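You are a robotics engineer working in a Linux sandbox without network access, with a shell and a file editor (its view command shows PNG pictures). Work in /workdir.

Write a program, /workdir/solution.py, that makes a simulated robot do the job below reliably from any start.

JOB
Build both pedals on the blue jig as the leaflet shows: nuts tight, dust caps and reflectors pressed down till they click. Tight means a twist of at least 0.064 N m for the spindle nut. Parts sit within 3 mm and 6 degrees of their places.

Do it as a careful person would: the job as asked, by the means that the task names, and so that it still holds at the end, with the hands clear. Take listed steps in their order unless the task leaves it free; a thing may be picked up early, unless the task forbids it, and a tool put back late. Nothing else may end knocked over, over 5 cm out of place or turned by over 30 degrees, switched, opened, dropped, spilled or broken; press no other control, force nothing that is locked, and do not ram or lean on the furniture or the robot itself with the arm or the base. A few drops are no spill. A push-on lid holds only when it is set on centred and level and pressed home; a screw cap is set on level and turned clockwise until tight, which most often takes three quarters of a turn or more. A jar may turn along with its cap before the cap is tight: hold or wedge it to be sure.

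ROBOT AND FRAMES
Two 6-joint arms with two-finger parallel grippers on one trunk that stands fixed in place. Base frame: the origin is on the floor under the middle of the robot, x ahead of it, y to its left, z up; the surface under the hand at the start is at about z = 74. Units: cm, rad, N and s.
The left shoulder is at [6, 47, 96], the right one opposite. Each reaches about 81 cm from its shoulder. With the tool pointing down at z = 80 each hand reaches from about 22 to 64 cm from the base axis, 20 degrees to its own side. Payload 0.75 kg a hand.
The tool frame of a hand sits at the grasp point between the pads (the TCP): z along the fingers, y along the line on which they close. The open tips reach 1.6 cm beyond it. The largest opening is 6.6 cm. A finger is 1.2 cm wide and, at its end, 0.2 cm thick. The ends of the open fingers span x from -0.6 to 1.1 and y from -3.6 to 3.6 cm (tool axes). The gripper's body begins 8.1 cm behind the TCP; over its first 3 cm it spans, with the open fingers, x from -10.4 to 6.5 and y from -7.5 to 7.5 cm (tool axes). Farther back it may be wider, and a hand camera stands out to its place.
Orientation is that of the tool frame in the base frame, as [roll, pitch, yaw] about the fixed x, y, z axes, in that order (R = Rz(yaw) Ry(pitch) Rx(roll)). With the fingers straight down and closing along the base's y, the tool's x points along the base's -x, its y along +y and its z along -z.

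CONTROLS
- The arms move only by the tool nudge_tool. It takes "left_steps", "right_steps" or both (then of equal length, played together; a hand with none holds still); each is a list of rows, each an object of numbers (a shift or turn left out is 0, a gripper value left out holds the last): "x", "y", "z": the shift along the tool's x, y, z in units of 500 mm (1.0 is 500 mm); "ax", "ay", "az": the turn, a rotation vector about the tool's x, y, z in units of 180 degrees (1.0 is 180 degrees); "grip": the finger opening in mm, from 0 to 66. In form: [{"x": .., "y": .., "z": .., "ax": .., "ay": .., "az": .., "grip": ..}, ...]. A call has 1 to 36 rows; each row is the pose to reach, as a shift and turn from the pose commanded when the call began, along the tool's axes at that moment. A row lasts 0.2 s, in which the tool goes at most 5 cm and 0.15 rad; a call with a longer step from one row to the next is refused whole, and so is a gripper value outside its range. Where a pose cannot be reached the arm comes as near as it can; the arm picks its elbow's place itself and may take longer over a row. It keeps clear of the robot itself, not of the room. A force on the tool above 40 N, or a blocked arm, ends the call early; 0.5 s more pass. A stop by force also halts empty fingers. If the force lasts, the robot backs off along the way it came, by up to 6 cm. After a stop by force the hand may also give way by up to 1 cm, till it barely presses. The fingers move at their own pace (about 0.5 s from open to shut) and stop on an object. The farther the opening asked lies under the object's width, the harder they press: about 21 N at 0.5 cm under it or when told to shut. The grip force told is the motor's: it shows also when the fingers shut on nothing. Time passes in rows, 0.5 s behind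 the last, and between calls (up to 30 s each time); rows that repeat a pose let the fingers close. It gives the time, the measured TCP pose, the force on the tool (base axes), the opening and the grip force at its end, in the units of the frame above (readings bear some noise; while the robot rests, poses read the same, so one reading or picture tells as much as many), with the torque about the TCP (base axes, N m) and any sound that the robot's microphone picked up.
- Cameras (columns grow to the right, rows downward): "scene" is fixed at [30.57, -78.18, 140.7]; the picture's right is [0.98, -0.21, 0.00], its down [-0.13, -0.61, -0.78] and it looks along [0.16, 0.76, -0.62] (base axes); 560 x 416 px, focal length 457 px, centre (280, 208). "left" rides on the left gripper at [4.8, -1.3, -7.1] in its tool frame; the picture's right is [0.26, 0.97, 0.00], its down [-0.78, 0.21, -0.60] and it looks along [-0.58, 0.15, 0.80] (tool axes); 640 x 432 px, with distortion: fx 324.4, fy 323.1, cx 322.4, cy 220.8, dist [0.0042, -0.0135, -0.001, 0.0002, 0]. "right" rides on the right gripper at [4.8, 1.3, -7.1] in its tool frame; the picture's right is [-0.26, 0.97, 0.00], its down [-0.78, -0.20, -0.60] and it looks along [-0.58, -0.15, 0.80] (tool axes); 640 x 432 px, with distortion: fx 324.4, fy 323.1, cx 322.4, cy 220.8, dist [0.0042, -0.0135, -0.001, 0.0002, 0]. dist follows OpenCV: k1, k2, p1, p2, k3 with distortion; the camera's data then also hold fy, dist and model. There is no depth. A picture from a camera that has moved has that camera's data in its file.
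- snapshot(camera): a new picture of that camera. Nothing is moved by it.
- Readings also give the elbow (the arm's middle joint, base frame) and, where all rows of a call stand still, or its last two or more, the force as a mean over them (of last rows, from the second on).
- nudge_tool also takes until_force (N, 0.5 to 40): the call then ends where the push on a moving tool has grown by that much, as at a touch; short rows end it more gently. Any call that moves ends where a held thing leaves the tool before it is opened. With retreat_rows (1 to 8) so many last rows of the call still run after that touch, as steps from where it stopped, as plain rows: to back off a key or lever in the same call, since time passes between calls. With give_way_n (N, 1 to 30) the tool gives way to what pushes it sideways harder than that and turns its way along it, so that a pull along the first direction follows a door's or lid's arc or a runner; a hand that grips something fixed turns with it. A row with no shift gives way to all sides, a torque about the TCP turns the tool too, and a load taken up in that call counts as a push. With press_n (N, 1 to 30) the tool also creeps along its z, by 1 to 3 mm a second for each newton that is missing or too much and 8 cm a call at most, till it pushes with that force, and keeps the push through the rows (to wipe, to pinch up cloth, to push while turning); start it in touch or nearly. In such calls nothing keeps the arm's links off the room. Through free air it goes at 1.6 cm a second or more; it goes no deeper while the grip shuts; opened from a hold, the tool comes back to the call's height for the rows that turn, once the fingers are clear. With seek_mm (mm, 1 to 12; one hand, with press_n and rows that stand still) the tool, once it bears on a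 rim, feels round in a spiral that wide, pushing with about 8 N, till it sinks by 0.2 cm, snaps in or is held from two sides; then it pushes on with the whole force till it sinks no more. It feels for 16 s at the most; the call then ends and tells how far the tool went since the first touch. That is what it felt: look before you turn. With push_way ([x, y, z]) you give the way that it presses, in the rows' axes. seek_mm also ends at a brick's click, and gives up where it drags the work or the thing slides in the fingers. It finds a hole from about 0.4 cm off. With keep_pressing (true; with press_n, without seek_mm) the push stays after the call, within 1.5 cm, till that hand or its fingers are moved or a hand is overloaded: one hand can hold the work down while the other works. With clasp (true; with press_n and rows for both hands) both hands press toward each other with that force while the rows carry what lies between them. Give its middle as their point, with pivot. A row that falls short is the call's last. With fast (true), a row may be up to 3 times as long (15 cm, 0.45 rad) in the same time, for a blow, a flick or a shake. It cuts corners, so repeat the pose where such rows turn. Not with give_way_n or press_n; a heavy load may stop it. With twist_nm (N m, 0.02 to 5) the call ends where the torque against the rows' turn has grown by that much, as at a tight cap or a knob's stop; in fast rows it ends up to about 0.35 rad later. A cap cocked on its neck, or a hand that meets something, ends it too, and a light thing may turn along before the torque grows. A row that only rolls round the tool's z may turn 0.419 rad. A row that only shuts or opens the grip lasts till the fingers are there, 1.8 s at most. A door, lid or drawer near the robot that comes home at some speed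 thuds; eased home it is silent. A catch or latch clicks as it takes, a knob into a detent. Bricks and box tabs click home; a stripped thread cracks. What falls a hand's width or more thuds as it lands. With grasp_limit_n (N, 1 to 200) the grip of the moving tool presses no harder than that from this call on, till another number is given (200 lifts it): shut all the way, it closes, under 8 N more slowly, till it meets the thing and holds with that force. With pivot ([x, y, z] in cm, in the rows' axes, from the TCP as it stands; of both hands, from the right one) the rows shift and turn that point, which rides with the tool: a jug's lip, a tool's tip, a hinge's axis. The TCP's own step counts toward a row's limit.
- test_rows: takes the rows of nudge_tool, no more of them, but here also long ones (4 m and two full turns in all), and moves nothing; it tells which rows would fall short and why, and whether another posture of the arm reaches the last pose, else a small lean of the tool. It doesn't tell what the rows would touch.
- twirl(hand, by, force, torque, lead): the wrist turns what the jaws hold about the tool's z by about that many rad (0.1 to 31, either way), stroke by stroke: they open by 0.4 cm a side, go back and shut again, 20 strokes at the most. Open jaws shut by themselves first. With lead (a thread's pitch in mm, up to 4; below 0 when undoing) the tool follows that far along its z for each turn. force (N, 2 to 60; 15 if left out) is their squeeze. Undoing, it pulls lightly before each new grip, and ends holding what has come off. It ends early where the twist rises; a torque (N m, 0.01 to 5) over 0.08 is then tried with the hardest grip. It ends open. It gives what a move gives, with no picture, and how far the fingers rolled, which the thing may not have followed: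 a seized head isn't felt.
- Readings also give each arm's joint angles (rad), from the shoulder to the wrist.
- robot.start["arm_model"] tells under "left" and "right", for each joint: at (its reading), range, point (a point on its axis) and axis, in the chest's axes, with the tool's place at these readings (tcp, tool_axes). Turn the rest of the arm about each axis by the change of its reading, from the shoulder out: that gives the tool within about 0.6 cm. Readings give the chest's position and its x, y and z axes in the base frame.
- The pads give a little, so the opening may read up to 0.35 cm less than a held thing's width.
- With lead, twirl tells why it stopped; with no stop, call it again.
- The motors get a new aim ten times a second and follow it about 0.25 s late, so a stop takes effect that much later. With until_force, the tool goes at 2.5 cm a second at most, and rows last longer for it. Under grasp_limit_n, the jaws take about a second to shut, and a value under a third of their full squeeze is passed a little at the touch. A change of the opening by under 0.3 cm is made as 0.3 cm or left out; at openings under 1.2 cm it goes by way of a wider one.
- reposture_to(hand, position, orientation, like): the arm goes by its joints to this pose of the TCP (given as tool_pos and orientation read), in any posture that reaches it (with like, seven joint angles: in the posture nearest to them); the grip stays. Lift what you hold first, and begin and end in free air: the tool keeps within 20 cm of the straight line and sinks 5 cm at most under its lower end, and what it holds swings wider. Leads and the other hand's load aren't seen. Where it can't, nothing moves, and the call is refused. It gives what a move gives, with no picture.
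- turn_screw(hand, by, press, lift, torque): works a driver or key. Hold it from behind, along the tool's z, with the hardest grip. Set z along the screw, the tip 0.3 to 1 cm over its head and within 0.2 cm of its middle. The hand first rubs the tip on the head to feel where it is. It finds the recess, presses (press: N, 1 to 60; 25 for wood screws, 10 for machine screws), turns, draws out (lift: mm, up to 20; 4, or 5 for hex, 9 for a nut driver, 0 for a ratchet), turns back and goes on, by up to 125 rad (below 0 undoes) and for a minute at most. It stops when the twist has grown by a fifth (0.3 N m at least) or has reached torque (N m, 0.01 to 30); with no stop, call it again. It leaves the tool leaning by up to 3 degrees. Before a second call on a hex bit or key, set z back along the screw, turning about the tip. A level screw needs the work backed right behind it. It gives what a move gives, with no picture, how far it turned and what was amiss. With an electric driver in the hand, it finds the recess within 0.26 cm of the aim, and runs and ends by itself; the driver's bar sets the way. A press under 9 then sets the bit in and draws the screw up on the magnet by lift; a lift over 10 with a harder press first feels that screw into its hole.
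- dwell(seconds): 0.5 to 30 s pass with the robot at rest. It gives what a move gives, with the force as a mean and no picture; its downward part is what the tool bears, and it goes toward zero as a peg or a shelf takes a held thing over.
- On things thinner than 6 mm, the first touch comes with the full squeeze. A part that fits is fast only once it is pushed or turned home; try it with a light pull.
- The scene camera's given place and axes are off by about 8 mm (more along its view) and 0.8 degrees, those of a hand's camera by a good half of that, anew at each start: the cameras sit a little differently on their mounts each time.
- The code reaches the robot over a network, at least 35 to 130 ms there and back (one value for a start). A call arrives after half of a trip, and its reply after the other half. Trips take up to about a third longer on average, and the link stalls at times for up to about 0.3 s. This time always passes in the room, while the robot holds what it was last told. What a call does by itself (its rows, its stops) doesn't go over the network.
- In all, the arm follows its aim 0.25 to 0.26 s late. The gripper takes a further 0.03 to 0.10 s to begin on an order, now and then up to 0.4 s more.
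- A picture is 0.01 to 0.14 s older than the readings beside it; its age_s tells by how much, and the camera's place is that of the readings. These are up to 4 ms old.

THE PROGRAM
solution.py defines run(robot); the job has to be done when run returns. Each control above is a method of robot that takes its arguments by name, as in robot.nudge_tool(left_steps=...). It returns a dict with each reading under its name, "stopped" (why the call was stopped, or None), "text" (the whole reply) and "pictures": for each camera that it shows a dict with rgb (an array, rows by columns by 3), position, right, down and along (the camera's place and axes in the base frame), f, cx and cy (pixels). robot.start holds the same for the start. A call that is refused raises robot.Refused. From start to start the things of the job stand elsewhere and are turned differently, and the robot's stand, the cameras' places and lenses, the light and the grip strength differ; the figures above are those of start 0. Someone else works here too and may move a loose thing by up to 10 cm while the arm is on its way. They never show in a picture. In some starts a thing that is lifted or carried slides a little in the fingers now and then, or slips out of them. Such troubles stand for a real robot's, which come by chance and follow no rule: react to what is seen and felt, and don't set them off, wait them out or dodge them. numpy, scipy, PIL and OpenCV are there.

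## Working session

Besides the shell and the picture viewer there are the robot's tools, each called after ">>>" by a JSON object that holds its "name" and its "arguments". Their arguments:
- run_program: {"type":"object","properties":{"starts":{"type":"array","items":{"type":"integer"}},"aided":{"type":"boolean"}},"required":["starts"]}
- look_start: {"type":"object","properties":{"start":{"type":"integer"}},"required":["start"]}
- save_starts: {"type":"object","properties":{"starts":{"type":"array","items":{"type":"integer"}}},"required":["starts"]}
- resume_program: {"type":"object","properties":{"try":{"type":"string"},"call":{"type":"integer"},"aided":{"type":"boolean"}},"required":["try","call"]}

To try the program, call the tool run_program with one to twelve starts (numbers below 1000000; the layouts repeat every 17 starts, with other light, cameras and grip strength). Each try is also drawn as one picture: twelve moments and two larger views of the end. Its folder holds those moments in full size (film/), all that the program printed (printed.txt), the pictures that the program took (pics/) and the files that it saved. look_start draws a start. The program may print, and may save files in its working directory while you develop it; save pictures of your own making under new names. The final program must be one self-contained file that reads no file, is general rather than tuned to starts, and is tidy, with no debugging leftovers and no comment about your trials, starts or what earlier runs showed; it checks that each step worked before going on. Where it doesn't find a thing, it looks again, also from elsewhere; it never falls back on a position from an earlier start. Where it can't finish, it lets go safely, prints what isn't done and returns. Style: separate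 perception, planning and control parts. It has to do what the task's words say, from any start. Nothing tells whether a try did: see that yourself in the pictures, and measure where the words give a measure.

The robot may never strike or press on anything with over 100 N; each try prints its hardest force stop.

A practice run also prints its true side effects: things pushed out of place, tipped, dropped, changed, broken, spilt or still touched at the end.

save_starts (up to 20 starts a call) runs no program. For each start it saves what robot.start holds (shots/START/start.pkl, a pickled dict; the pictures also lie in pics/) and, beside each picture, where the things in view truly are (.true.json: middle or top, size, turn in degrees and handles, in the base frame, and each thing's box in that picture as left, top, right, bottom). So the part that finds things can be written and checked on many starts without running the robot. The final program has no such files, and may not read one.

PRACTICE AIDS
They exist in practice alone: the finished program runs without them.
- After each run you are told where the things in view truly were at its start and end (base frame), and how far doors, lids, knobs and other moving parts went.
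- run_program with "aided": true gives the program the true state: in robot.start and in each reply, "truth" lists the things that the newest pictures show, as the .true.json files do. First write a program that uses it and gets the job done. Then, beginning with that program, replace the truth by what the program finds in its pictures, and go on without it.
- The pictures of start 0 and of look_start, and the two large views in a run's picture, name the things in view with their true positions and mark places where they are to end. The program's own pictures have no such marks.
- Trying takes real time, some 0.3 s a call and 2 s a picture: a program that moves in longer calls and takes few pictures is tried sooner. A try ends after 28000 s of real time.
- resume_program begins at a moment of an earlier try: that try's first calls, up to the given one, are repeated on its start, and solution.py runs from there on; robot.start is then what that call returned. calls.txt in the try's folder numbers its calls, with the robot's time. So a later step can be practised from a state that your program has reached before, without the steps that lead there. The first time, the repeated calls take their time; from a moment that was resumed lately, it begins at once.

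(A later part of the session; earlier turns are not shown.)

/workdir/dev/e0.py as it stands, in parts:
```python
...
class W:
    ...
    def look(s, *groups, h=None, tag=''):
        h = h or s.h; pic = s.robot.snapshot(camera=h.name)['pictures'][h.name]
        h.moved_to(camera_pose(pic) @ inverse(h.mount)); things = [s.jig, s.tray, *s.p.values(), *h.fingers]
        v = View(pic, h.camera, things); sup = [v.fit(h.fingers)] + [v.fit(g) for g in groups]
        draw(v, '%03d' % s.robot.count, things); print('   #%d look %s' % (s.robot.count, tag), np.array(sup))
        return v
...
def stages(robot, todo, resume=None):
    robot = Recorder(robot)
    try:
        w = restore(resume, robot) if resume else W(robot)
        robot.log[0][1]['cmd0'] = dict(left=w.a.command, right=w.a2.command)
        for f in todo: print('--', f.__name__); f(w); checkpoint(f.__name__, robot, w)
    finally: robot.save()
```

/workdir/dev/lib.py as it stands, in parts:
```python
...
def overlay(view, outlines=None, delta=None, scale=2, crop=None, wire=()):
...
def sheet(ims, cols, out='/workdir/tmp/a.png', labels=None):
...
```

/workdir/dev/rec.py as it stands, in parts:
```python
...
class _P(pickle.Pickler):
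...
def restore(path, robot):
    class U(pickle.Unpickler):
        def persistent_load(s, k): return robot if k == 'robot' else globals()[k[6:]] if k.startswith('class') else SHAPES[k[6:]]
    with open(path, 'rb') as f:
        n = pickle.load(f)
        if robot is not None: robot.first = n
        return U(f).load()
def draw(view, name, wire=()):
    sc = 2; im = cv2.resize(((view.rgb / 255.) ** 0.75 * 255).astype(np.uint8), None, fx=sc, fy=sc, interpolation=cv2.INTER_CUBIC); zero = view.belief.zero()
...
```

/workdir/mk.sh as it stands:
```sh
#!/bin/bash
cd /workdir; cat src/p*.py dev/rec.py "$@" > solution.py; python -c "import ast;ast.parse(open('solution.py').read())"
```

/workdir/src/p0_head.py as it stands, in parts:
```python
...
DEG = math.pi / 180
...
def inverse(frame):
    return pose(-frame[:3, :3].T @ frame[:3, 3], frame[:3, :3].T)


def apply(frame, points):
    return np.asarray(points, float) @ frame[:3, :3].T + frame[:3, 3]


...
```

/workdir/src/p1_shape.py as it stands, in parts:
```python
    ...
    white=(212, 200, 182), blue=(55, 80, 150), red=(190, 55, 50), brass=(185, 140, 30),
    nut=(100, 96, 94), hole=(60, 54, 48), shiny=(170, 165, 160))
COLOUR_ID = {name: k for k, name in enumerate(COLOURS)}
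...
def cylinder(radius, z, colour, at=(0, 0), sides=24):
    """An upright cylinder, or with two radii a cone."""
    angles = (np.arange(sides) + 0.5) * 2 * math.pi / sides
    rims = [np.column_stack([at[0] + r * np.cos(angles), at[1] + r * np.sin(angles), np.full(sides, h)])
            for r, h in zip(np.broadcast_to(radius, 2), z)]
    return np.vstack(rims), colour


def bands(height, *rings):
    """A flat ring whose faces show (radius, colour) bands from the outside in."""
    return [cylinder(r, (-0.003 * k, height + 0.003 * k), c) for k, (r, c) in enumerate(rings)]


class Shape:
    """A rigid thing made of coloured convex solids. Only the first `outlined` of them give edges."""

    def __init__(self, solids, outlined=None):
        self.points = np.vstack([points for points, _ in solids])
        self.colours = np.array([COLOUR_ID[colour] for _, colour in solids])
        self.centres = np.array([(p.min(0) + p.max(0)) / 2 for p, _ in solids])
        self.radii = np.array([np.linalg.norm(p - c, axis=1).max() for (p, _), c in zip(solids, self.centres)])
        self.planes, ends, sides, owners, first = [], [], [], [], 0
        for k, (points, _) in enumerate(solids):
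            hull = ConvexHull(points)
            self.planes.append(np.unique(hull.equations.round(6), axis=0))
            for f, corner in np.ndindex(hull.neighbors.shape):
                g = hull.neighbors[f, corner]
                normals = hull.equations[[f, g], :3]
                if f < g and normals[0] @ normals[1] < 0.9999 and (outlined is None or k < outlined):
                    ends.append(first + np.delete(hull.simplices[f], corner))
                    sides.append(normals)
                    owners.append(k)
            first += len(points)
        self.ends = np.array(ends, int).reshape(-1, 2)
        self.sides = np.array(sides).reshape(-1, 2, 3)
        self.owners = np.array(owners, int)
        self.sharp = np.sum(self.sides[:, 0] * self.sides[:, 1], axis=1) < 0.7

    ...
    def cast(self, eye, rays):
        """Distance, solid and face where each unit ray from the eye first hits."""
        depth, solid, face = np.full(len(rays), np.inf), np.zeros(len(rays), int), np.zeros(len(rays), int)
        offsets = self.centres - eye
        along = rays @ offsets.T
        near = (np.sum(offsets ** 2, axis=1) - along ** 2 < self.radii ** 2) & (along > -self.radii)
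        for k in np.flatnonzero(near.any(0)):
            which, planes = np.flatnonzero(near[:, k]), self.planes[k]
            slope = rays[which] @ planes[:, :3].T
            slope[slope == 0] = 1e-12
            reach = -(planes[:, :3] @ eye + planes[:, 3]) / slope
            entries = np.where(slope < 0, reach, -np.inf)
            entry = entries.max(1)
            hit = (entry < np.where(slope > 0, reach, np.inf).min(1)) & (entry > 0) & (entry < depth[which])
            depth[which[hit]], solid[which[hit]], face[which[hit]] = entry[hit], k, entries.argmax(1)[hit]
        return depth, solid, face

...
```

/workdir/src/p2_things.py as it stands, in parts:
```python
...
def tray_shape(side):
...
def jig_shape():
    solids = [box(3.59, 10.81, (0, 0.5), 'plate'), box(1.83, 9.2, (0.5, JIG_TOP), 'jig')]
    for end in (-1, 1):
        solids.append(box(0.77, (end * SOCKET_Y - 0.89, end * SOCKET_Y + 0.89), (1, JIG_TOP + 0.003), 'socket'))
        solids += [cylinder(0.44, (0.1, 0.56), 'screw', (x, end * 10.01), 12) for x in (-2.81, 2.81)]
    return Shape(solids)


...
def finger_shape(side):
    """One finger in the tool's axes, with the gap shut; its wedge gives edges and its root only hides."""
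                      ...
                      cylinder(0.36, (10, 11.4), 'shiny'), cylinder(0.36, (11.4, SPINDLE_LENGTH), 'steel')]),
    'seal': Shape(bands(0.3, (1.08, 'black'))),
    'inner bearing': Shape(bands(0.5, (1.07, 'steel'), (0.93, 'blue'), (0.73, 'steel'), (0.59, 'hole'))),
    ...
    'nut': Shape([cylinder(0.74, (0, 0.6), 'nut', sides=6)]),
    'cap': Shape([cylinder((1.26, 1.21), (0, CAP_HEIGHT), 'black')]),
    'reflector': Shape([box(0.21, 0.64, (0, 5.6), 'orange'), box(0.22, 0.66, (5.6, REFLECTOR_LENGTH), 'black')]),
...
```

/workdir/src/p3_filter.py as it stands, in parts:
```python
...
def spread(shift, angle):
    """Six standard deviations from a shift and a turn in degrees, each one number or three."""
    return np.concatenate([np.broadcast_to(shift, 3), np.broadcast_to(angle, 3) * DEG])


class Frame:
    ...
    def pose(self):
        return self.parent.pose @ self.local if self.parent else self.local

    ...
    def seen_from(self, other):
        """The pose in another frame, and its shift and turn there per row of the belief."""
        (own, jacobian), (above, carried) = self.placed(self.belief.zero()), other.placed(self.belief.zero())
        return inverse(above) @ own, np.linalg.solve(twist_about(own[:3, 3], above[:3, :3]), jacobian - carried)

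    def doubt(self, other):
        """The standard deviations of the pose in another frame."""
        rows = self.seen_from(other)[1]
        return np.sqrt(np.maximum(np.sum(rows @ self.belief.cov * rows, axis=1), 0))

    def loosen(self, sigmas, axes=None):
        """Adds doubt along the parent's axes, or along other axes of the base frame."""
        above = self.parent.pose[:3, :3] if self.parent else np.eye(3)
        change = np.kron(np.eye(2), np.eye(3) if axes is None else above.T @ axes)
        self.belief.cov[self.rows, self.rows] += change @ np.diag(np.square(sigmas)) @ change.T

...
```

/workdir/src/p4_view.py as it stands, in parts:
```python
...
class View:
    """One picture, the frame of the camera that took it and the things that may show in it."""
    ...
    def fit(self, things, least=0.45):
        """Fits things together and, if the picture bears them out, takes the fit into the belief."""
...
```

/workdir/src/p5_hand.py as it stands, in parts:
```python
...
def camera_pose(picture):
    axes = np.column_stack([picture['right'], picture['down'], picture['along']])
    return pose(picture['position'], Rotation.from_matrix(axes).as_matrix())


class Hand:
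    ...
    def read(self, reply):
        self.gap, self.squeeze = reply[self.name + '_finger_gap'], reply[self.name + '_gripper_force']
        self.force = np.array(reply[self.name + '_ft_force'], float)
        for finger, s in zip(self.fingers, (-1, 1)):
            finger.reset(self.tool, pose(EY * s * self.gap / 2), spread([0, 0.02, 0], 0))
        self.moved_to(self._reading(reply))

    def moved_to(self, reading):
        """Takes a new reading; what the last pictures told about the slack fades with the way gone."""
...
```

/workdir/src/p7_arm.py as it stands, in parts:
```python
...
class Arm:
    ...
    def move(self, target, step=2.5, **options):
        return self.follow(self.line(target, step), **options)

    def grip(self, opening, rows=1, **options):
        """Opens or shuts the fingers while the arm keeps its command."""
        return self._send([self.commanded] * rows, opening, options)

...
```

View /workdir/tmp/a.png

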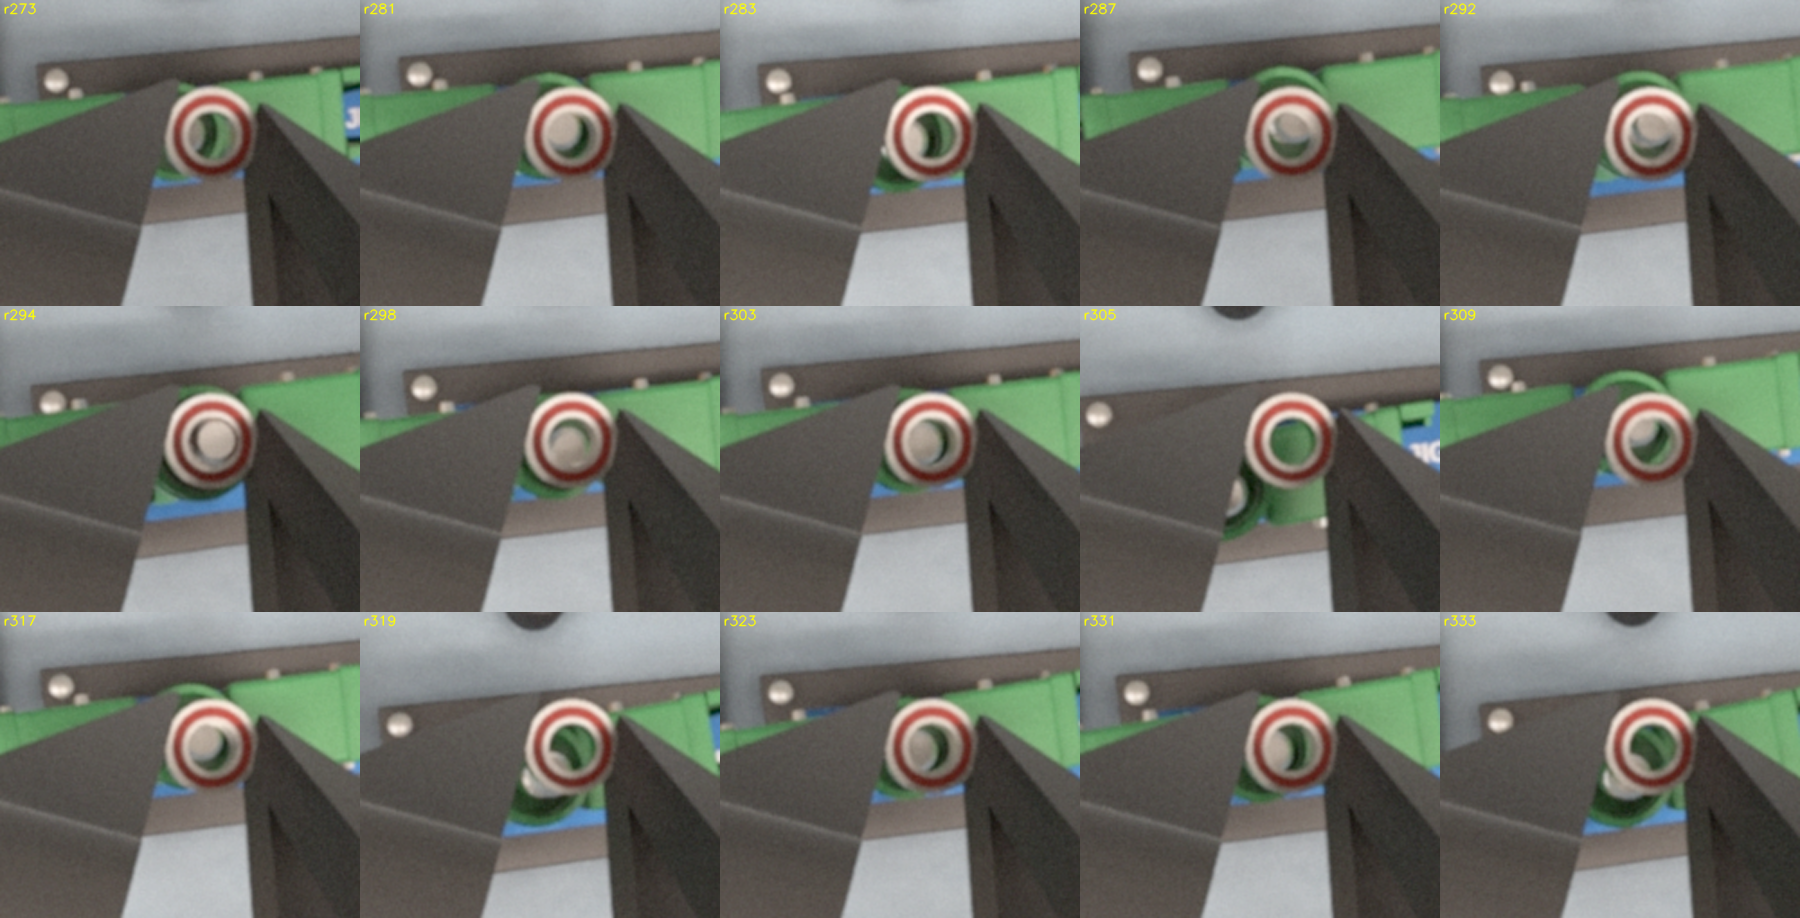

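```bash
cd /workdir; for i in 5 6 7 8 9; do echo "## x$i"; cat dev/x$i.py; done | cut -c1-220; cat dev/k5.py | cut -c1-200
```

```text
## x5

def run(robot):
    np.set_printoptions(suppress=True, precision=1, linewidth=200)
    Arm.report = lambda s: None
    L, R = Arm(robot, 'left'), Arm(robot, 'right')
    R.posture([30, -30, 104], tool_R(0.6, 0))
    p0 = np.array([54, 9, 94.0]); R0 = tool_R(L.k.az(p0), D(35))
    L.posture([35, 25, 104], tool_R(-0.6, 0))
    L.go(p0, R0, hold=2)
    q0 = L.k.ik(p0, R0)
    def show(tag, qc): LOG[-1]['tag'] = tag; LOG[-1]['qc'] = qc
    def joints(qs): L.play([L.k.fk(q) for q in qs])
    try:
        for k in range(10):
            L.take(robot.dwell(seconds=2)); show('dwell', q0)
        for k in range(10):
            joints([q0]); show('same', q0)
        qc = q0.copy()
        for j, st, n in ((5, 0.001, 40), (0, 0.0005, 40), (4, 0.001, 40), (2, 0.002, 50)):
            for k in range(n):
                qc = qc.copy(); qc[j] += st
                joints([qc]); show('j%d' % j, qc)
    finally:
        pickle.dump(LOG, open('log.pkl', 'wb'))
## x6

def run(robot):
    np.set_printoptions(suppress=True, precision=1, linewidth=200)
    Arm.report = lambda s: None
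    L, R = Arm(robot, 'left'), Arm(robot, 'right')
    R.posture([30, -30, 104], tool_R(0.6, 0))
    p0 = np.array([54, 9, 94.0]); R0 = tool_R(L.k.az(p0), D(35))
    L.posture([35, 25, 104], tool_R(-0.6, 0))
    L.go(p0, R0, hold=2)
    q0 = L.k.ik(p0, R0)
    def show(tag): LOG[-1]['tag'] = tag; LOG[-1]['qc'] = q0
    up = np.array([0, 0, 1.0])
    try:
        for k in range(16):
            L.play([(p0 + up * 0.3 * (k % 2), R0)]); show('ab')
        for k in range(16):
            L.play([(p0 + up * 0.3, R0), (p0, R0)]); show('aba')
        for k in range(16):
            L.play([(p0 + up * 0.01 * (k % 2), R0)]); show('tiny')
        for k in range(16):
            L.posture(p0 + up * 0.3 * (k % 2), R0); show('post')
        for k in range(16):
            L.play([(p0 + up * 0.3 * (k % 2), R0)], until_force=30); show('until')
        for k in range(16):
            L.play([(p0 + up * 0.3 * (k % 2), R0)], fast=True); show('fast')
        for k in range(16):
            L.play([(p0 + up * 0.3 * (k % 2), R0)] * 6); show('hold')
        for k in range(16):
            L.play([(p0 + up * 0.3 * (k % 2), R0)], give_way_n=30); show('give')
        for k in range(12):
            L.play([(p0 + up * 3, R0)] + [(p0 + up * (3 - 0.3 * i), R0) for i in range(11)]); show('slow')
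    finally:
        pickle.dump(LOG, open('log.pkl', 'wb'))
## x7

def run(robot):
    try:
        for side in ('left', 'right'):
            a = Arm(robot, side); s = -a.k.s
            def pose(p, tilt, daz, roll):
                return np.array(p, float), tool_R(a.k.az(p) + D(daz * s), D(tilt), D(roll))
            def visit(p, tilt, daz, roll=180, grip=None):
                p, R = pose(p, tilt, daz, roll)
                if not a.k.ok(p, R): print('skip', p); return
                q = a.k.ik(p, R)
                if np.abs(q - a.q).max() > 0.9: a.posture(p, R)
                else: a.go(p, R, grip=grip, hold=1)
                a.snap()
            y0 = 27 if side == 'left' else -23
            visit([46, y0, 104], 33, 20)
            visit([52, y0, 98], 33, 20)
            visit([52, y0, 92], 33, 25)
            visit([50, y0 + s * 4, 85], 33, 25)
            visit([49, y0 - s * 2, 83], 33, 25)
            visit([50, y0 - s * 7, 83], 33, 30)
            visit([50, y0 - s * 7, 83], 33, 30, grip=20)
            visit([50, y0 - s * 7, 83], 33, 30, grip=5)
            visit([52, y0 - s * 7, 95], 33, 30, grip=40)
            visit([63, y0 - s * 9, 95], 33, 30, grip=66)
            visit([55, 2 + s * 7, 97], 35, 15)
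            visit([55, 2 + s * 7, 90], 35, 15)
            visit([55, 2 + s * 7, 84], 35, 15)
            visit([54, 2 + s * 5, 82], 30, 12)
            visit([52, 2 + s * 2, 92], 45, 40)
            visit([48, 2 + s * 7, 96], 15, 20)
            visit([48, 2 + s * 9, 102], 30, 0, 90 * s)
            visit([48, y0, 100], 10, 0, 0)
            visit([42, y0, 95], 25, -20, 0)
            visit([48, y0, 98], 10, 30, 0)
            visit([46, y0, 100], 20, 0, -90 * s)
            visit([52, y0, 98], 33, -20)
            visit([35, s * 35, 105], 10, 0, 0)
    finally:
        pickle.dump(LOG, open('log.pkl', 'wb'))
## x8
def run(robot):
    robot = Recorder(robot); rng = np.random.default_rng(0); out = []
    try:
        for name in ('left', 'right'):
            h = Hand(Belief(), name, robot.start); a = Arm(robot, h); s = h.side
            for p in ([54, 7 * s, 88], [54, 2 * s, 86], [42, 8 * s, 82]):
                p = np.array(p, float); az = math.atan2(p[1] - h.shoulder[1], p[0] - 6) + 20 * DEG * s
                T = pose(p, tool_axes(az, 33 * DEG))
                if abs(h.joints[5]) < 1.5: a.swing_command(h.joints_for(shifted(T, [0, 0, 10])))
                for rep in range(4):
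                    T2 = shifted(T, rng.normal(size=3) * .3)
                    a.move(shifted(T2, np.r_[rng.normal(size=2), 4])); a.move(shifted(T2, [0, 0, 1.5]), step=1.2); errs = []
                    def rec(T): errs.append((h.tool.position - T[:3, 3]) @ rz(az - 20 * DEG * s) * 10)
                    rec(shifted(T2, [0, 0, 1.5])); a.move(T2, step=.7, rest=2); rec(T2)
                    for k in range(4):
                        a.trim(T2, [0, 0, 1.2], spread([.03, .03, .15], 1.0)); rec(T2)
                    T3 = shifted(pose(h.tool.position, h.tool.pose[:3, :3]), [0, 0, -.4]); a.move(T3, step=.2, rest=2); rec(T3)
                    print(name[0], ' | '.join(' '.join('%5.1f' % v for v in e) for e in errs)); out.append(errs)
                print('   learned', (a.learned[-1] * 1e3).round(1), (a.learned[1] * 1e3).round(1), h.joints.round(2))
            a.move(pose([35, 30 * s, 100], T[:3, :3]))
        print(np.sqrt(np.mean(np.square(out), 0)))
    finally: robot.save()
## x9
def run(robot):
    robot = Recorder(robot); rng = np.random.default_rng(1); out = {}
    try:
        h = Hand(Belief(), 'left', robot.start); a = Arm(robot, h); G = np.array([0, 0, 1.1])
        tol = spread([.04, .04, .15], 1.5)
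        def jstep(T, active):
            now, q = h.tool.pose, h.joints
            err = np.concatenate([apply(T, G) - apply(now, G), turn_vector(T[:3, :3] @ now[:3, :3].T)])
            J = a.kinematics.jacobian(q, G) / tol[:, None] * active
            return np.linalg.solve(J.T @ J + np.eye(6) / .03 ** 2, J.T @ (err / tol))
        for ip, (p, d, t, roll) in enumerate((([54, 7, 88], 20, 33, math.pi), ([55, -2, 92], 12, 42, math.pi), ([54, 7, 80], 0, 33, 0))):
            p = np.array(p, float); az = math.atan2(p[1] - h.shoulder[1], p[0] - 6) + d * DEG
            T0 = pose(p, rz(az) @ ry(math.pi - t * DEG) @ rz(roll))
            a.follow(a.arc(h.joints_for(shifted(T0, [0, 0, 5]))))
            for rep in range(5):
                for pol in range(1, 6):
                    T = shifted(T0, rng.normal(size=3) * .3)
                    a.follow(a.line(shifted(T, np.r_[rng.normal(size=2), 3])), rest=0); a.move(T, step=.8)
                    errs = []
                    def rec(): errs.append((apply(h.tool.pose, G) - apply(T, G)) @ rz(az - d * DEG) * 10)
                    rec()
                    if pol >= 2:
                        c = a.commanded; c[1] = h.joints[1] + a._band(h.joints, np.zeros(6))[1]; a._send([c], None, {})
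                    rec()
                    for k in range(7):
                        c = a.commanded
                        if pol == 1: a._send([a.kinematics.solve(shifted(a.command, .7 * (apply(T, G) - apply(h.tool.pose, G)) - h.shoulder))], None, {})
                        if pol == 2: a._send([c + .7 * jstep(T, np.array([1, 0, 1, 1, 1, 1]))], None, {})
                        if pol == 3: a._send([c + .7 * jstep(T, np.array([1, 0, 0, 0, 1, 0]))], None, {})
                        if pol == 4:
                            c = c + .8 * jstep(T, np.array([1, 0, 1, 1, 1, 1])); a._send([c + np.array([4, 0, 6, 10, 12, 0]) / 1000 * s for s in (1, -.8, .6, -.4, .2, 0)], None, {})
                        if pol == 5: a._send([c + .4 * jstep(T, np.array([1, 0, 1, 1, 1, 1]))], None, {})
                        rec()
                    out.setdefault((ip, pol), []).append(errs)
        pickle.dump(out, open('out.pkl', 'wb'))
        for k, v in sorted(out.items()):
            v = np.array(v); print(k, 'lat', np.sqrt(np.mean(np.sum(v[..., :2] ** 2, -1), 0)).round(1), 'z', np.sqrt(np.mean(v[..., 2] ** 2, 0)).round(1), 'best', np.sort(np.hypot(v[..., 0], v[..., 1]).min(1)).round(1))
    finally: robot.save()
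exec(open('/workdir/dev/k2.py').read().split("if __name__")[0])
rows=[]
for run in sys.argv[1:]:
  for s in ('left','right'):
    T = trace(run, s); kin=Kinematics(1 if s=='left' else -1)
    for a,b in zip(T,T[1:]):
        if b['r'].get('stopped'): continue
        _, points, lines = kin.forward(b['q'])
        c = np.array([points[2] / 2, (points[2] + points[3]) / 2, points[3] + 8 * kin.sign * lines[5]])
        sh = np.sum(np.cross(c, -EZ) @ lines[1]) * 0.088; el = np.sum(np.cross(c[1:] - points[2], -EZ) @ lines[2]) * 0.088
        g = np.array([0, sh, el, np.cross(c[2]-points[3],-EZ)@lines[3], np.cross(c[2]-points[3],-EZ)@lines[4], 0])
        rows.append((b['q']-a['q'], (b['qc']-b['q'])*1e3, g))
dq,e,g=map(np.array,zip(*rows))
for j in range(6):
  for w in (-1,1):
    k=dq[:,j]*w>0.015
    A=np.c_[np.ones(k.sum()),g[k,j]]; c=np.linalg.lstsq(A,e[k,j],rcond=None)[0]
    print(j,w,k.sum(),'mean %.1f'%e[k,j].mean(),c,'rms %.1f'%np.std(e[k,j]-A@c),'g',np.percentile(g[k,j],[5,95]))
```

```bash
cd /workdir; python - <<'E'
p='src/p1_shape.py'; s=open(p).read()
s=s.replace('''def bands(height, *rings):
    """A flat ring whose faces show (radius, colour) bands from the outside in."""
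    return [cylinder(r, (-0.003 * k, height + 0.003 * k), c) for k, (r, c) in enumerate(rings)]


''','')
s=s.replace('''    """A rigid thing made of coloured convex solids. Only the first `outlined` of them give edges."""

    def __init__(self, solids, outlined=None):
''','''    """A rigid thing made of coloured convex solids. Only the first `outlined` of them give edges.
    In a bored shape the last solid is a hole along z."""

    def __init__(self, solids, outlined=None, bored=False):
        self.bored = bored
''')
s=s.replace("owners.append(k)","owners.append(k - (bored and k == len(solids) - 1))")
s=s.replace('''            entries = np.where(slope < 0, reach, -np.inf)
            entry = entries.max(1)
            hit = (entry < np.where(slope > 0, reach, np.inf).min(1)) & (entry > 0) & (entry < depth[which])
            depth[which[hit]], solid[which[hit]], face[which[hit]] = entry[hit], k, entries.argmax(1)[hit]
''','''            entries, exits = np.where(slope < 0, reach, -np.inf), np.where(slope > 0, reach, np.inf)
            entry = entries.max(1)
            hit = (entry < exits.min(1)) & (entry > 0) & (entry < depth[which])
            depth[which[hit]], solid[which[hit]], face[which[hit]] = entry[hit], k, entries.argmax(1)[hit]
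            if self.bored and k == len(self.planes) - 1:
                depth[which[hit & (np.abs(planes[exits.argmin(1), 2]) > 0.9)]] = np.inf
''')
s=s.replace("nut=(100, 96, 94), hole=(60, 54, 48), shiny","nut=(100, 96, 94), shiny")
s=s.rstrip('\n')+'''


def ring_shape(height, bore, *bands, sides=24):
    """A flat ring whose faces show (radius, colour) bands from the outside in."""
    solids = [cylinder(r, (-0.003 * k, height + 0.003 * k), c, sides=sides) for k, (r, c) in enumerate(bands)]
    return Shape(solids + [cylinder(bore, (-0.012, height + 0.012), 'shiny')], bored=True)


'''
open(p,'w').write(s)
p='src/p2_things.py'; s=open(p).read()
a=s.index("    'seal': Shape"); b=s.index("    'cap': Shape")
s=s[:a]+'''    'seal': ring_shape(0.3, 0.6, (1.08, 'black')),
    'inner bearing': ring_shape(0.5, 0.6, (1.07, 'steel'), (0.93, 'blue'), (0.73, 'steel')),
    'outer bearing': ring_shape(0.5, 0.4, (0.83, 'steel'), (0.68, 'red'), (0.53, 'steel')),
    'washer': ring_shape(0.2, 0.4, (0.8, 'brass')),
    'nut': ring_shape(0.6, 0.34, (0.74, 'nut'), sides=6),
'''+s[b:]
open(p,'w').write(s)
E
cat > dev/rp.py <<'E'
"""offline replay helpers"""
import sys, glob
exec(open('/workdir/dev/lib.py').read()); exec(open('/workdir/dev/rec.py').read()); exec(open('/workdir/dev/e0.py').read())
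def load(run):
    L = pickle.load(open(glob.glob(f'/workdir/runs/{run}*')[0] + '/rec.pkl', 'rb')); f = L[0][1].get('first', 0)
    return [(f + i, *e) for i, e in enumerate(L)]
E
cat > dev/t1.py <<'E'
exec(open('/workdir/dev/rp.py').read())
w = restore('/workdir/runs/021_start7/ck_outer.pkl', None); h = w.h
for t in [w.jig, w.tray, *h.fingers, *w.h2.fingers]: t.shape.bored = False
w.jig.shape, w.tray.shape = jig_shape(), tray_shape(1)
part, sp, body = w.p['outer bearing'], w.p['spindle'], w.p['body']; ims = []; lab = []
for n, name, kw, out in load('022')[1:]:
    if name != 'snapshot': h.read(out); continue
    if kw['camera'] != 'left': continue
    pic = out['pictures']['left']; h.moved_to(camera_pose(pic) @ inverse(h.mount)); things = [w.jig, w.tray, *w.p.values(), *h.fingers]
    sp.loosen(spread(0.01, [1, 1, 0])); body.loosen(spread(0.01, [.3, .3, 2])); part.loosen(spread(.01, 1))
    v = View(pic, h.camera, things); s = [v.fit(h.fingers), v.fit([part])]; o = v.fitted; s += [v.fit([w.jig, sp, body])]; loc = part.seen_from(sp)[0]
    print(n, np.array(s), (loc[:3, 3] - [0, 0, 12.6]) * 10, part.doubt(sp)[:3] * 10, sp.local[:2, 2] / DEG, body.local[:2, 2] / DEG, sp.local[:3, 3])
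    ims.append(overlay(v, o + v.fitted, scale=3, crop=(260, 120, 120, 110))); lab.append(n)
sheet(ims, 5, labels=lab)
E
python dev/t1.py
```

```text
273 [0.82 0.88 0.82] [-0.81 -1.8  10.97] [0.26 0.26 0.47] [-0.38 -0.19] [ 0.44 -0.43] [0.01 6.78 1.09]
281 [0.86 0.88 0.81] [-1.14 -0.68  0.9 ] [0.21 0.23 0.48] [-0.52  0.01] [ 0.57 -0.47] [0.01 6.78 1.09]
283 [0.77 0.91 0.82] [ 0.44 -3.45  0.02] [0.24 0.22 0.47] [-1.06  1.42] [ 0.44 -0.38] [0.01 6.79 1.09]
287 [0.84 0.83 0.8 ] [-2.24  2.51  1.3 ] [0.57 0.58 0.48] [-0.55 -0.03] [ 0.42 -0.49] [0.01 6.79 1.09]
292 [0.72 0.81 0.79] [-1.68  1.47  0.03] [0.24 0.44 0.49] [ 0.94 -1.03] [ 0.46 -0.63] [0.01 6.78 1.09]
294 [0.7  0.95 0.81] [ 1.53  0.33 -8.72] [0.22 0.3  0.49] [ 2.04 -1.48] [ 0.94 -0.28] [0.01 6.78 1.09]
298 [0.7  0.83 0.8 ] [2.1  0.9  0.26] [0.57 0.61 0.51] [-0.49 -0.39] [ 0.71 -0.22] [0.01 6.78 1.09]
303 [0.81 0.88 0.82] [ 0.23 -0.39  2.52] [0.22 0.24 0.51] [-0.28 -0.09] [ 0.6  -0.33] [0.01 6.78 1.1 ]
305 [0.66 0.94 0.79] [  7.92 -12.5   -3.96] [0.42 0.32 0.52] [-0.96 -0.34] [ 0.53 -0.68] [0.01 6.78 1.1 ]
309 [0.87 0.89 0.8 ] [-2.93 -0.85  3.25] [0.22 0.25 0.54] [-0.75  0.05] [ 0.58 -0.66] [0.01 6.79 1.1 ]
317 [0.85 0.87 0.81] [-1.31 -0.43  2.04] [0.23 0.24 0.54] [-0.74  0.08] [ 0.5  -0.54] [0.02 6.79 1.1 ]
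319 [0.65 0.87 0.82] [ 4.98 -3.69  0.4 ] [0.23 0.31 0.54] [ 1.2  -1.41] [ 0.58 -0.86] [0.02 6.79 1.1 ]
323 [0.73 0.83 0.82] [ 0.52 -0.82  5.23] [0.24 0.25 0.55] [-0.48 -0.23] [ 0.24 -0.52] [0.02 6.79 1.1 ]
331 [0.78 0.94 0.83] [ 0.5  -2.6   0.38] [0.23 0.24 0.55] [-0.46 -0.25] [ 0.23 -0.56] [0.02 6.8  1.1 ]
333 [0.67 0.88 0.8 ] [ 5.24 -4.25 -0.09] [0.24 0.29 0.56] [0.77 2.19] [ 0.49 -1.03] [0.02 6.8  1.11]
```

View /workdir/tmp/a.png

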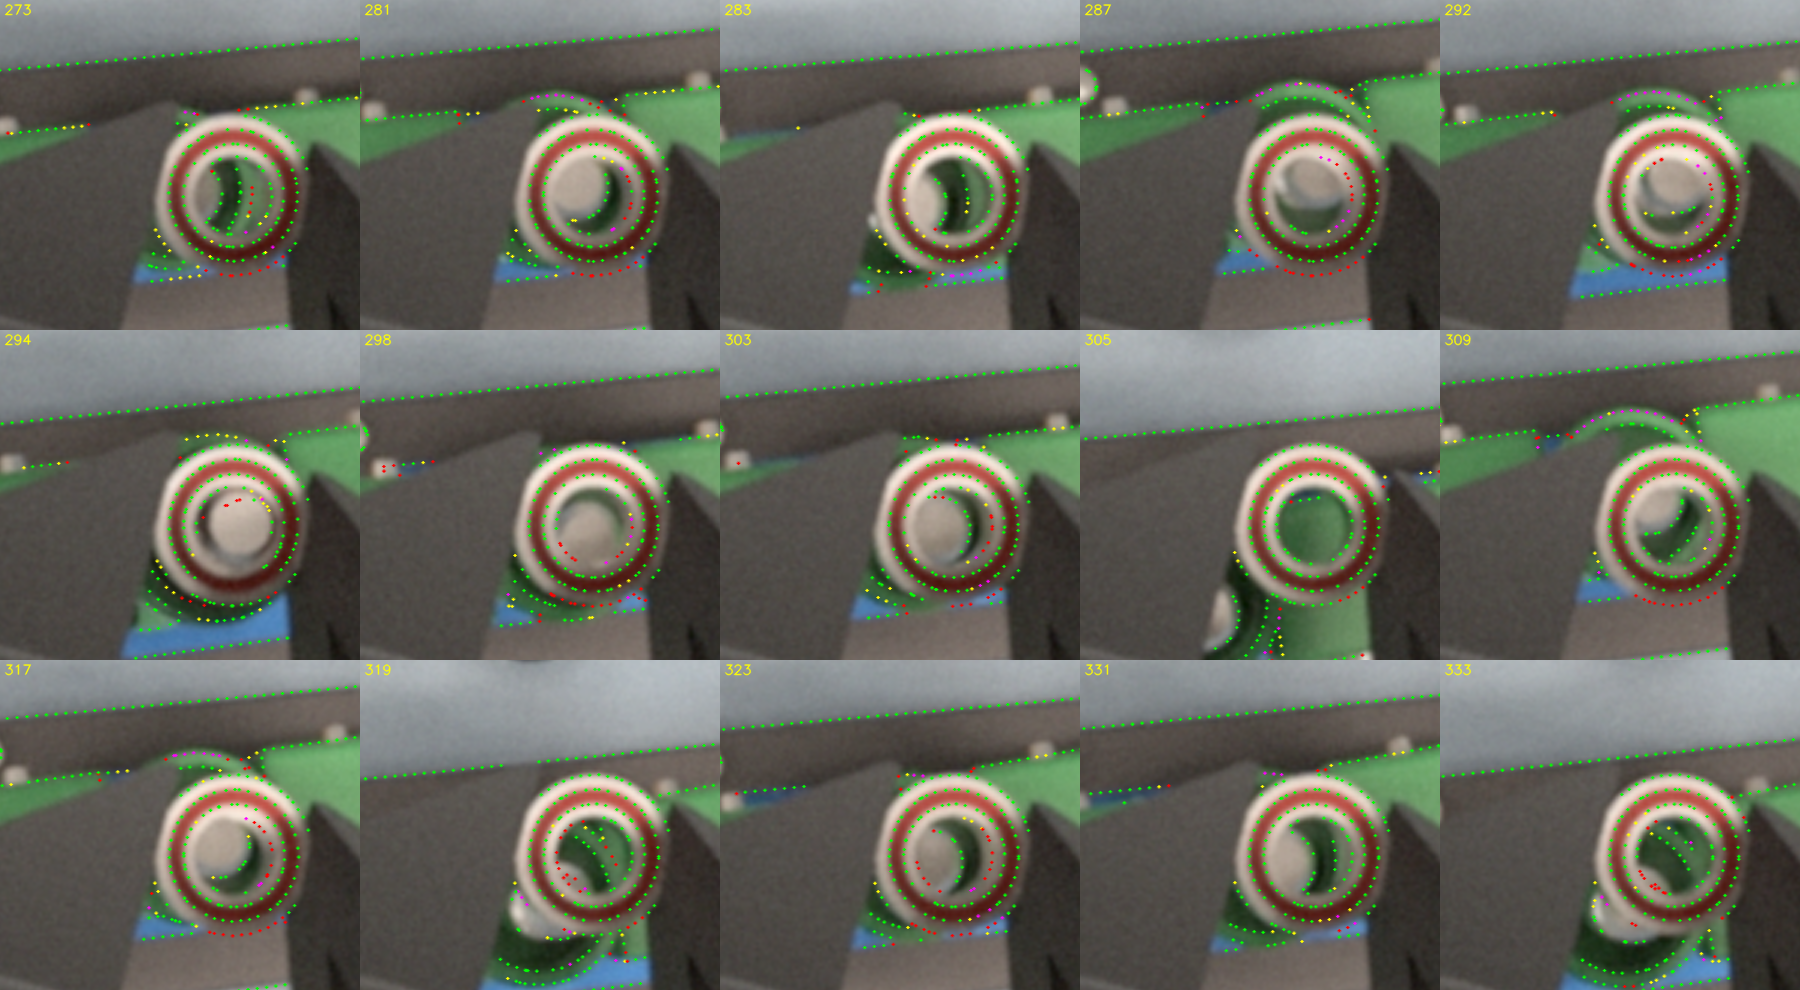

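```bash
cd /workdir; sed -i "s/ring_shape(0.5, 0.4, (0.83, 'steel'), (0.68, 'red'), (0.53, 'steel'))/ring_shape(0.5, 0.39, (0.81, 'steel'), (0.67, 'red'), (0.52, 'steel'))/" src/p2_things.py
python - <<'E'
p='/workdir/dev/rec.py'; s=open(p).read()
s=s.replace("""        return U(f).load()
""","""        w = U(f).load()
    if hasattr(w, 'h2'):
        w.jig.shape, w.tray.shape = jig_shape(), tray_shape(1)
        for hh in (w.h, w.h2):
            for t, k in zip(hh.fingers, (-1, 1)): t.shape = finger_shape(k)
    return w
""")
open(p,'w').write(s)
E
cat > dev/e3.py <<'E'
def see(w, part, tag='', rock=1):
    sp, body = w.p['spindle'], w.p['body']
    sp.loosen(spread(0, [rock, rock, 0])); part.loosen(spread(.01, 1)); body.loosen(spread(0.01, [.2, .2, 2]))
    w.look([part], [w.jig, sp, body], tag=tag); loc = part.seen_from(sp)[0]; rel = loc[:3, 3] - [0, 0, 12.6]
    print('     rel mm', rel * 10, 'tilt', loc[:2, 2] / DEG, 'sp', sp.local[:2, 2] / DEG, 'F', w.h.force); return rel
def hops(w):
    h, a, part, sp, body = w.h, w.a, w.p['outer bearing'], w.p['spindle'], w.p['body']
    a.grip(0, 2, grasp_limit_n=200); see(w, part); tip = apply(sp.local, [0, 0, 12.6])
    R = h.tool.pose[:3, :3]; c = lambda: apply(part.local, [0, 0, 0])
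    for var, (up, step) in enumerate(((.4, .3), (1.0, .5), (.6, .12))):
        bias = np.zeros(3); print('VAR', up, step)
        for k in range(14):
            tgt = lambda z: pose(apply(w.jig.pose, tip) + bias + [0, 0, z] - R @ c(), R)
            a.move(tgt(up), step=.6, rest=0); e = part.position - apply(w.jig.pose, tip)
            a.move(tgt(-.45), step=step, free=False, rest=0); e2 = part.position - apply(w.jig.pose, tip)
            rel = see(w, part); print('HOP', var, 'up', e * 10, 'down', e2 * 10, 'rel', rel * 10, 'Fz', h.force[2], 'bias', bias[:2] * 10)
            if rel[2] > -.2: bias[:2] -= .4 * rel[:2]
def run(robot): stages(robot, [hops], '/workdir/runs/021_start7/ck_outer.pkl')
E
./mk.sh dev/e0.py dev/e3.py
```

```text
(no output)
```

>>> {"name": "resume_program", "arguments": {"try": "021_start7", "call": 270, "aided": true}}

```text
start 7: the program ran to its end; ended at 443 s after 128 calls; force stops 0; side effects: pd outer is still touched; picture: runs/023_start7/film.png
truly, at the start (base frame, cm): pedal spindle middle [63.8, 16.9, 81.7], turned -97.0 degrees; dust seal middle [48.7, 18.7, 76.4], turned -97.0 degrees; inner bearing middle [49.4, 24.5, 76.5], turned -97.0 degrees; pedal body middle [50.5, 46.3, 78.4], turned -74.0 degrees; outer bearing middle [50.1, 30.3, 76.5], turned -97.0 degrees; spindle washer middle [50.8, 36.0, 76.4], turned -97.0 degrees; pedal spindle middle [65.9, -14.3, 81.7], turned -91.0 degrees; dust seal middle [50.7, -14.1, 76.4], turned -91.0 degrees; inner bearing middle [50.6, -19.9, 76.5], turned -91.0 degrees; pedal body middle [55.3, -40.2, 78.4], turned 56.0 degrees; outer bearing middle [50.5, -25.7, 76.5], turned -91.0 degrees; spindle washer middle [50.5, -31.5, 76.4], turned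 -91.0 degrees; spindle nut middle [55.9, 17.9, 76.6], turned -97.0 degrees; dust cap middle [40.9, 16.4, 75.0], turned -35.0 degrees; pedal reflector middle [57.3, 29.6, 78.5], turned -97.0 degrees; pedal reflector middle [58.0, 35.4, 78.5], turned -97.0 degrees
truly, at the end (base frame, cm): pedal spindle middle [54.1, 7.7, 81.5], turned -91.0 degrees; pedal body middle [54.1, 7.7, 82.2], turned -90.0 degrees; outer bearing middle [54.2, 7.7, 88.1], turned -127.0 degrees; spindle washer middle [50.8, 35.9, 76.4], turned -97.0 degrees; pedal spindle middle [65.9, -14.3, 81.7], turned -91.0 degrees; dust seal middle [50.7, -14.1, 76.4], turned -91.0 degrees; inner bearing middle [50.6, -19.9, 76.5], turned -91.0 degrees; pedal body middle [55.3, -40.2, 78.4], turned 56.0 degrees; outer bearing middle [50.5, -25.7, 76.5], turned -91.0 degrees; spindle washer middle [50.5, -31.5, 76.4], turned -91.0 degrees; spindle nut middle [56.0, 17.8, 76.6], turned -97.0 degrees; dust cap middle [40.9, 16.4, 75.0], turned -35.0 degrees; pedal reflector middle [57.3, 29.5, 78.5], turned -97.0 degrees; pedal reflector middle [58.0, 35.3, 78.5], turned -97.0 degrees; spindle nut middle [57.9, -14.2, 76.6], turned -91.0 degrees; dust cap middle [61.4, 5.1, 75.0], turned -65.0 degrees
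 up [0.19 0.36 4.24] down [ 0.49 -0.78  1.46] rel [-1.2  -1.87  1.43] Fz 5.3 bias [0.82 1.15]
   #368 look  [0.79 0.88 0.82]
     rel mm [-0.91 -1.49  1.41] tilt [-2.6   0.42] sp [ 0.28 -0.25] F [-1.2  1.5  5.7]
HOP 2 up [-0.6   0.52  4.68] down [ 2.07 -0.31  1.9 ] rel [-0.91 -1.49  1.41] Fz 5.7 bias [1.31 1.9 ]
   #371 look  [0.8  0.88 0.82]
     rel mm [-0.81 -0.06  1.61] tilt [-3.08  1.21] sp [ 0.57 -0.74] F [ 1.2 -0.8  5.3]
HOP 2 up [0.31 1.43 4.47] down [ 2.35 -0.35  1.58] rel [-0.81 -0.06  1.61] Fz 5.3 bias [1.67 2.49]
   #374 look  [0.8  0.89 0.79]
     rel mm [ 0.71 -0.5  -3.11] tilt [-1.82  0.13] sp [-0.3  -0.15] F [ 0.6 -0.8  1.2]
HOP 2 up [1.04 2.25 6.08] down [ 2.15  0.76 -2.86] rel [ 0.71 -0.5  -3.11] Fz 1.2 bias [1.99 2.52]
   #377 look  [0.81 0.95 0.79]
     rel mm [ 0.86  0.32 -2.16] tilt [-1.85  0.47] sp [-0.35 -0.15] F [-0.4 -0.4  0.2]
HOP 2 up [1.4  1.43 5.27] down [ 2.32  1.28 -1.83] rel [ 0.86  0.32 -2.16] Fz 0.2 bias [1.99 2.52]
   #380 look  [0.81 0.93 0.8 ]
     rel mm [ 0.98  0.24 -2.28] tilt [-1.88  0.62] sp [-0.34 -0.17] F [ 1.4 -0.7  1.8]
HOP 2 up [1.29 2.64 4.86] down [ 2.63  1.26 -1.94] rel [ 0.98  0.24 -2.28] Fz 1.8 bias [1.99 2.52]
   #383 look  [0.73 0.86 0.83]
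     rel mm [-0.24  1.05  1.44] tilt [-3.29  1.01] sp [ 0.67 -0.11] F [-3.4  1.6  6.4]
HOP 2 up [0.52 3.1  4.08] down [3.4  2.33 1.84] rel [-0.24  1.05  1.44] Fz 6.4 bias [1.99 2.52]
   #386 look  [0.81 0.94 0.8 ]
     rel mm [ 1.08  0.14 -3.77] tilt [-2.1   0.87] sp [-0.17 -0.1 ] F [ 0.1 -0.2  2.8]
HOP 2 up [2.33 3.13 5.9 ] down [ 2.89  1.46 -3.46] rel [ 1.08  0.14 -3.77] Fz 2.8 bias [2.09 2.1 ]
   #389 look  [0.79 0.93 0.79]
     rel mm [ 1.09  0.29 -1.73] tilt [-2.16  0.92] sp [ 0.04 -0.11] F [ 0.6 -1.3  2. ]
HOP 2 up [1.9  2.74 4.97] down [ 3.42  1.57 -1.65] rel [ 1.09  0.29 -1.73] Fz 2.0 bias [2.09 2.1 ]
   #392 look  [0.8  0.93 0.8 ]
     rel mm [ 0.94 -0.2  -2.37] tilt [-1.8   1.22] sp [-0.29 -0.27] F [ 0.8 -1.   1.2]
HOP 2 up [2.76 1.56 9.72] down [ 2.71  0.74 -2.16] rel [ 0.94 -0.2  -2.37] Fz 1.2 bias [1.65 1.98]
   #395 look  [0.83 0.94 0.75]
     rel mm [ 0.65  0.81 -3.73] tilt [-1.15  0.39] sp [-0.4  -0.11] F [-0.8  1.4  0.4]
HOP 2 up [0.88 2.26 4.63] down [ 2.07  2.11 -3.59] rel [ 0.65  0.81 -3.73] Fz 0.4 bias [1.65 1.98]
   #398 look  [0.75 0.92 0.81]
     rel mm [0.99 1.4  1.68] tilt [-2.27  1.96] sp [ 0.11 -0.89] F [-1.7  0.5  5.6]
HOP 2 up [0.98 3.07 5.02] down [3.35 0.87 1.87] rel [0.99 1.4  1.68] Fz 5.6 bias [1.65 1.98]
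== checkpoint hops call 398
```

```bash
cd /workdir; grep 'HOP\|VAR' runs/023_start7/printed.txt
```

```text
VAR 0.4 0.3
HOP 0 up [-0.07 -0.97  3.9 ] down [ 1.29 -1.93  0.5 ] rel [-0.52 -2.82  0.22] Fz 4.0 bias [0. 0.]
HOP 0 up [ 0.41 -0.38  5.01] down [ 1.15 -1.38  0.5 ] rel [-0.97 -2.79  0.35] Fz 6.3 bias [0.21 1.13]
HOP 0 up [0.08 0.59 4.18] down [ 1.09 -0.37  0.43] rel [-0.67 -1.56  0.13] Fz 3.9 bias [0.59 2.24]
HOP 0 up [1.02 2.48 5.08] down [ 1.12  1.74 -3.7 ] rel [-0.06  0.45 -3.97] Fz 1.7 bias [0.86 2.87]
HOP 0 up [0.86 1.71 5.02] down [ 1.49  2.75 -2.35] rel [ 0.21  0.67 -2.59] Fz 1.1 bias [0.86 2.87]
HOP 0 up [0.95 2.79 5.84] down [ 0.23  2.57 -3.96] rel [-0.25  0.46 -4.32] Fz 1.8 bias [0.86 2.87]
HOP 0 up [-0.54  3.42  4.29] down [0.34 3.78 0.72] rel [-1.49  2.84  0.72] Fz 5.2 bias [0.86 2.87]
HOP 0 up [1.15 2.07 2.98] down [ 2.92  1.15 -1.12] rel [ 0.98 -0.19 -1.42] Fz 1.5 bias [1.46 1.73]
HOP 0 up [2.77 1.19 2.73] down [2.93 0.62 0.9 ] rel [ 1.05 -1.02  0.65] Fz 0.5 bias [1.07 1.81]
HOP 0 up [1.67 2.02 3.23] down [ 1.63  1.77 -2.32] rel [-0.06  0.1  -2.51] Fz 1.3 bias [0.64 2.21]
HOP 0 up [0.33 2.5  4.44] down [ 1.13  0.93 -2.11] rel [-0.55 -0.63 -2.4 ] Fz 1.6 bias [0.64 2.21]
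HOP 0 up [0.38 3.2  3.68] down [ 1.87  2.84 -5.02] rel [-0.22  0.58 -4.95] Fz 0.8 bias [0.64 2.21]
HOP 0 up [1.51 2.74 4.  ] down [ 1.62  1.3  -0.95] rel [-0.27 -0.48 -1.32] Fz 2.0 bias [0.64 2.21]
HOP 0 up [-0.31  2.42  5.51] down [1.73 2.06 1.4 ] rel [-0.5   1.28  0.9 ] Fz 3.6 bias [0.75 2.41]
VAR 1.0 0.5
HOP 1 up [-0.7   0.13  8.75] down [ 0.43 -1.92  1.29] rel [-1.91 -2.65  1.14] Fz 4.8 bias [0. 0.]
HOP 1 up [ 0.53 -1.26  7.44] down [ 1.89 -0.94  1.26] rel [-0.2  -2.23  0.85] Fz 5.1 bias [0.77 1.06]
HOP 1 up [0.14 0.33 7.42] down [ 1.26 -0.12  1.28] rel [-0.74 -1.56  0.79] Fz 3.6 bias [0.85 1.95]
HOP 1 up [-0.03  1.56  7.78] down [ 2.3   0.14 -2.46] rel [ 0.81 -0.49 -2.64] Fz 1.8 bias [1.14 2.57]
HOP 1 up [ 0.38  0.94 10.8 ] down [ 2.5  -1.44  1.37] rel [ 0.02 -2.08  1.01] Fz 4.7 bias [1.14 2.57]
HOP 1 up [ 0.82  1.77 10.26] down [ 1.92  1.81 -2.69] rel [ 0.33  0.42 -2.96] Fz 1.9 bias [1.13 3.4 ]
HOP 1 up [ 0.75  4.32 10.28] down [2.76 2.5  1.32] rel [0.32 1.24 0.96] Fz 4.9 bias [1.13 3.4 ]
HOP 1 up [1.81 3.56 9.55] down [3.66 1.36 1.28] rel [1.02 0.76 1.23] Fz 3.8 bias [1.01 2.9 ]
HOP 1 up [ 2.56  2.41 11.52] down [ 2.32  1.74 -1.22] rel [ 0.15  0.23 -1.53] Fz 0.9 bias [0.6 2.6]
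HOP 1 up [-0.26  3.29 11.92] down [0.85 1.55 1.16] rel [-1.   0.6  1.1] Fz 3.6 bias [0.54 2.51]
HOP 1 up [ 0.91  1.7  10.18] down [ 3.47 -0.61  1.43] rel [ 0.96 -1.03  1.01] Fz 4.7 bias [0.94 2.27]
HOP 1 up [0.21 3.41 4.51] down [ 2.39  1.81 -2.11] rel [ 0.27  0.48 -2.36] Fz 1.4 bias [0.56 2.68]
HOP 1 up [ 0.91  2.41 12.02] down [ 1.59  1.45 -1.51] rel [-0.41  0.33 -2.41] Fz 2.1 bias [0.56 2.68]
HOP 1 up [1.02 2.42 9.49] down [ 2.74  1.32 -2.47] rel [ 1.04  0.22 -2.83] Fz 1.5 bias [0.56 2.68]
VAR 0.6 0.12
HOP 2 up [1.11 0.29 6.81] down [ 2.66 -2.6   1.73] rel [-0.02 -2.01  1.59] Fz 7.3 bias [0. 0.]
HOP 2 up [ 0.19 -0.46 10.52] down [ 1.28 -1.45  1.92] rel [-2.04 -0.86  1.62] Fz 6.5 bias [0.01 0.81]
HOP 2 up [0.19 0.36 4.24] down [ 0.49 -0.78  1.46] rel [-1.2  -1.87  1.43] Fz 5.3 bias [0.82 1.15]
HOP 2 up [-0.6   0.52  4.68] down [ 2.07 -0.31  1.9 ] rel [-0.91 -1.49  1.41] Fz 5.7 bias [1.31 1.9 ]
HOP 2 up [0.31 1.43 4.47] down [ 2.35 -0.35  1.58] rel [-0.81 -0.06  1.61] Fz 5.3 bias [1.67 2.49]
HOP 2 up [1.04 2.25 6.08] down [ 2.15  0.76 -2.86] rel [ 0.71 -0.5  -3.11] Fz 1.2 bias [1.99 2.52]
HOP 2 up [1.4  1.43 5.27] down [ 2.32  1.28 -1.83] rel [ 0.86  0.32 -2.16] Fz 0.2 bias [1.99 2.52]
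HOP 2 up [1.29 2.64 4.86] down [ 2.63  1.26 -1.94] rel [ 0.98  0.24 -2.28] Fz 1.8 bias [1.99 2.52]
HOP 2 up [0.52 3.1  4.08] down [3.4  2.33 1.84] rel [-0.24  1.05  1.44] Fz 6.4 bias [1.99 2.52]
HOP 2 up [2.33 3.13 5.9 ] down [ 2.89  1.46 -3.46] rel [ 1.08  0.14 -3.77] Fz 2.8 bias [2.09 2.1 ]
HOP 2 up [1.9  2.74 4.97] down [ 3.42  1.57 -1.65] rel [ 1.09  0.29 -1.73] Fz 2.0 bias [2.09 2.1 ]
HOP 2 up [2.76 1.56 9.72] down [ 2.71  0.74 -2.16] rel [ 0.94 -0.2  -2.37] Fz 1.2 bias [1.65 1.98]
HOP 2 up [0.88 2.26 4.63] down [ 2.07  2.11 -3.59] rel [ 0.65  0.81 -3.73] Fz 0.4 bias [1.65 1.98]
HOP 2 up [0.98 3.07 5.02] down [3.35 0.87 1.87] rel [0.99 1.4  1.68] Fz 5.6 bias [1.65 1.98]
```

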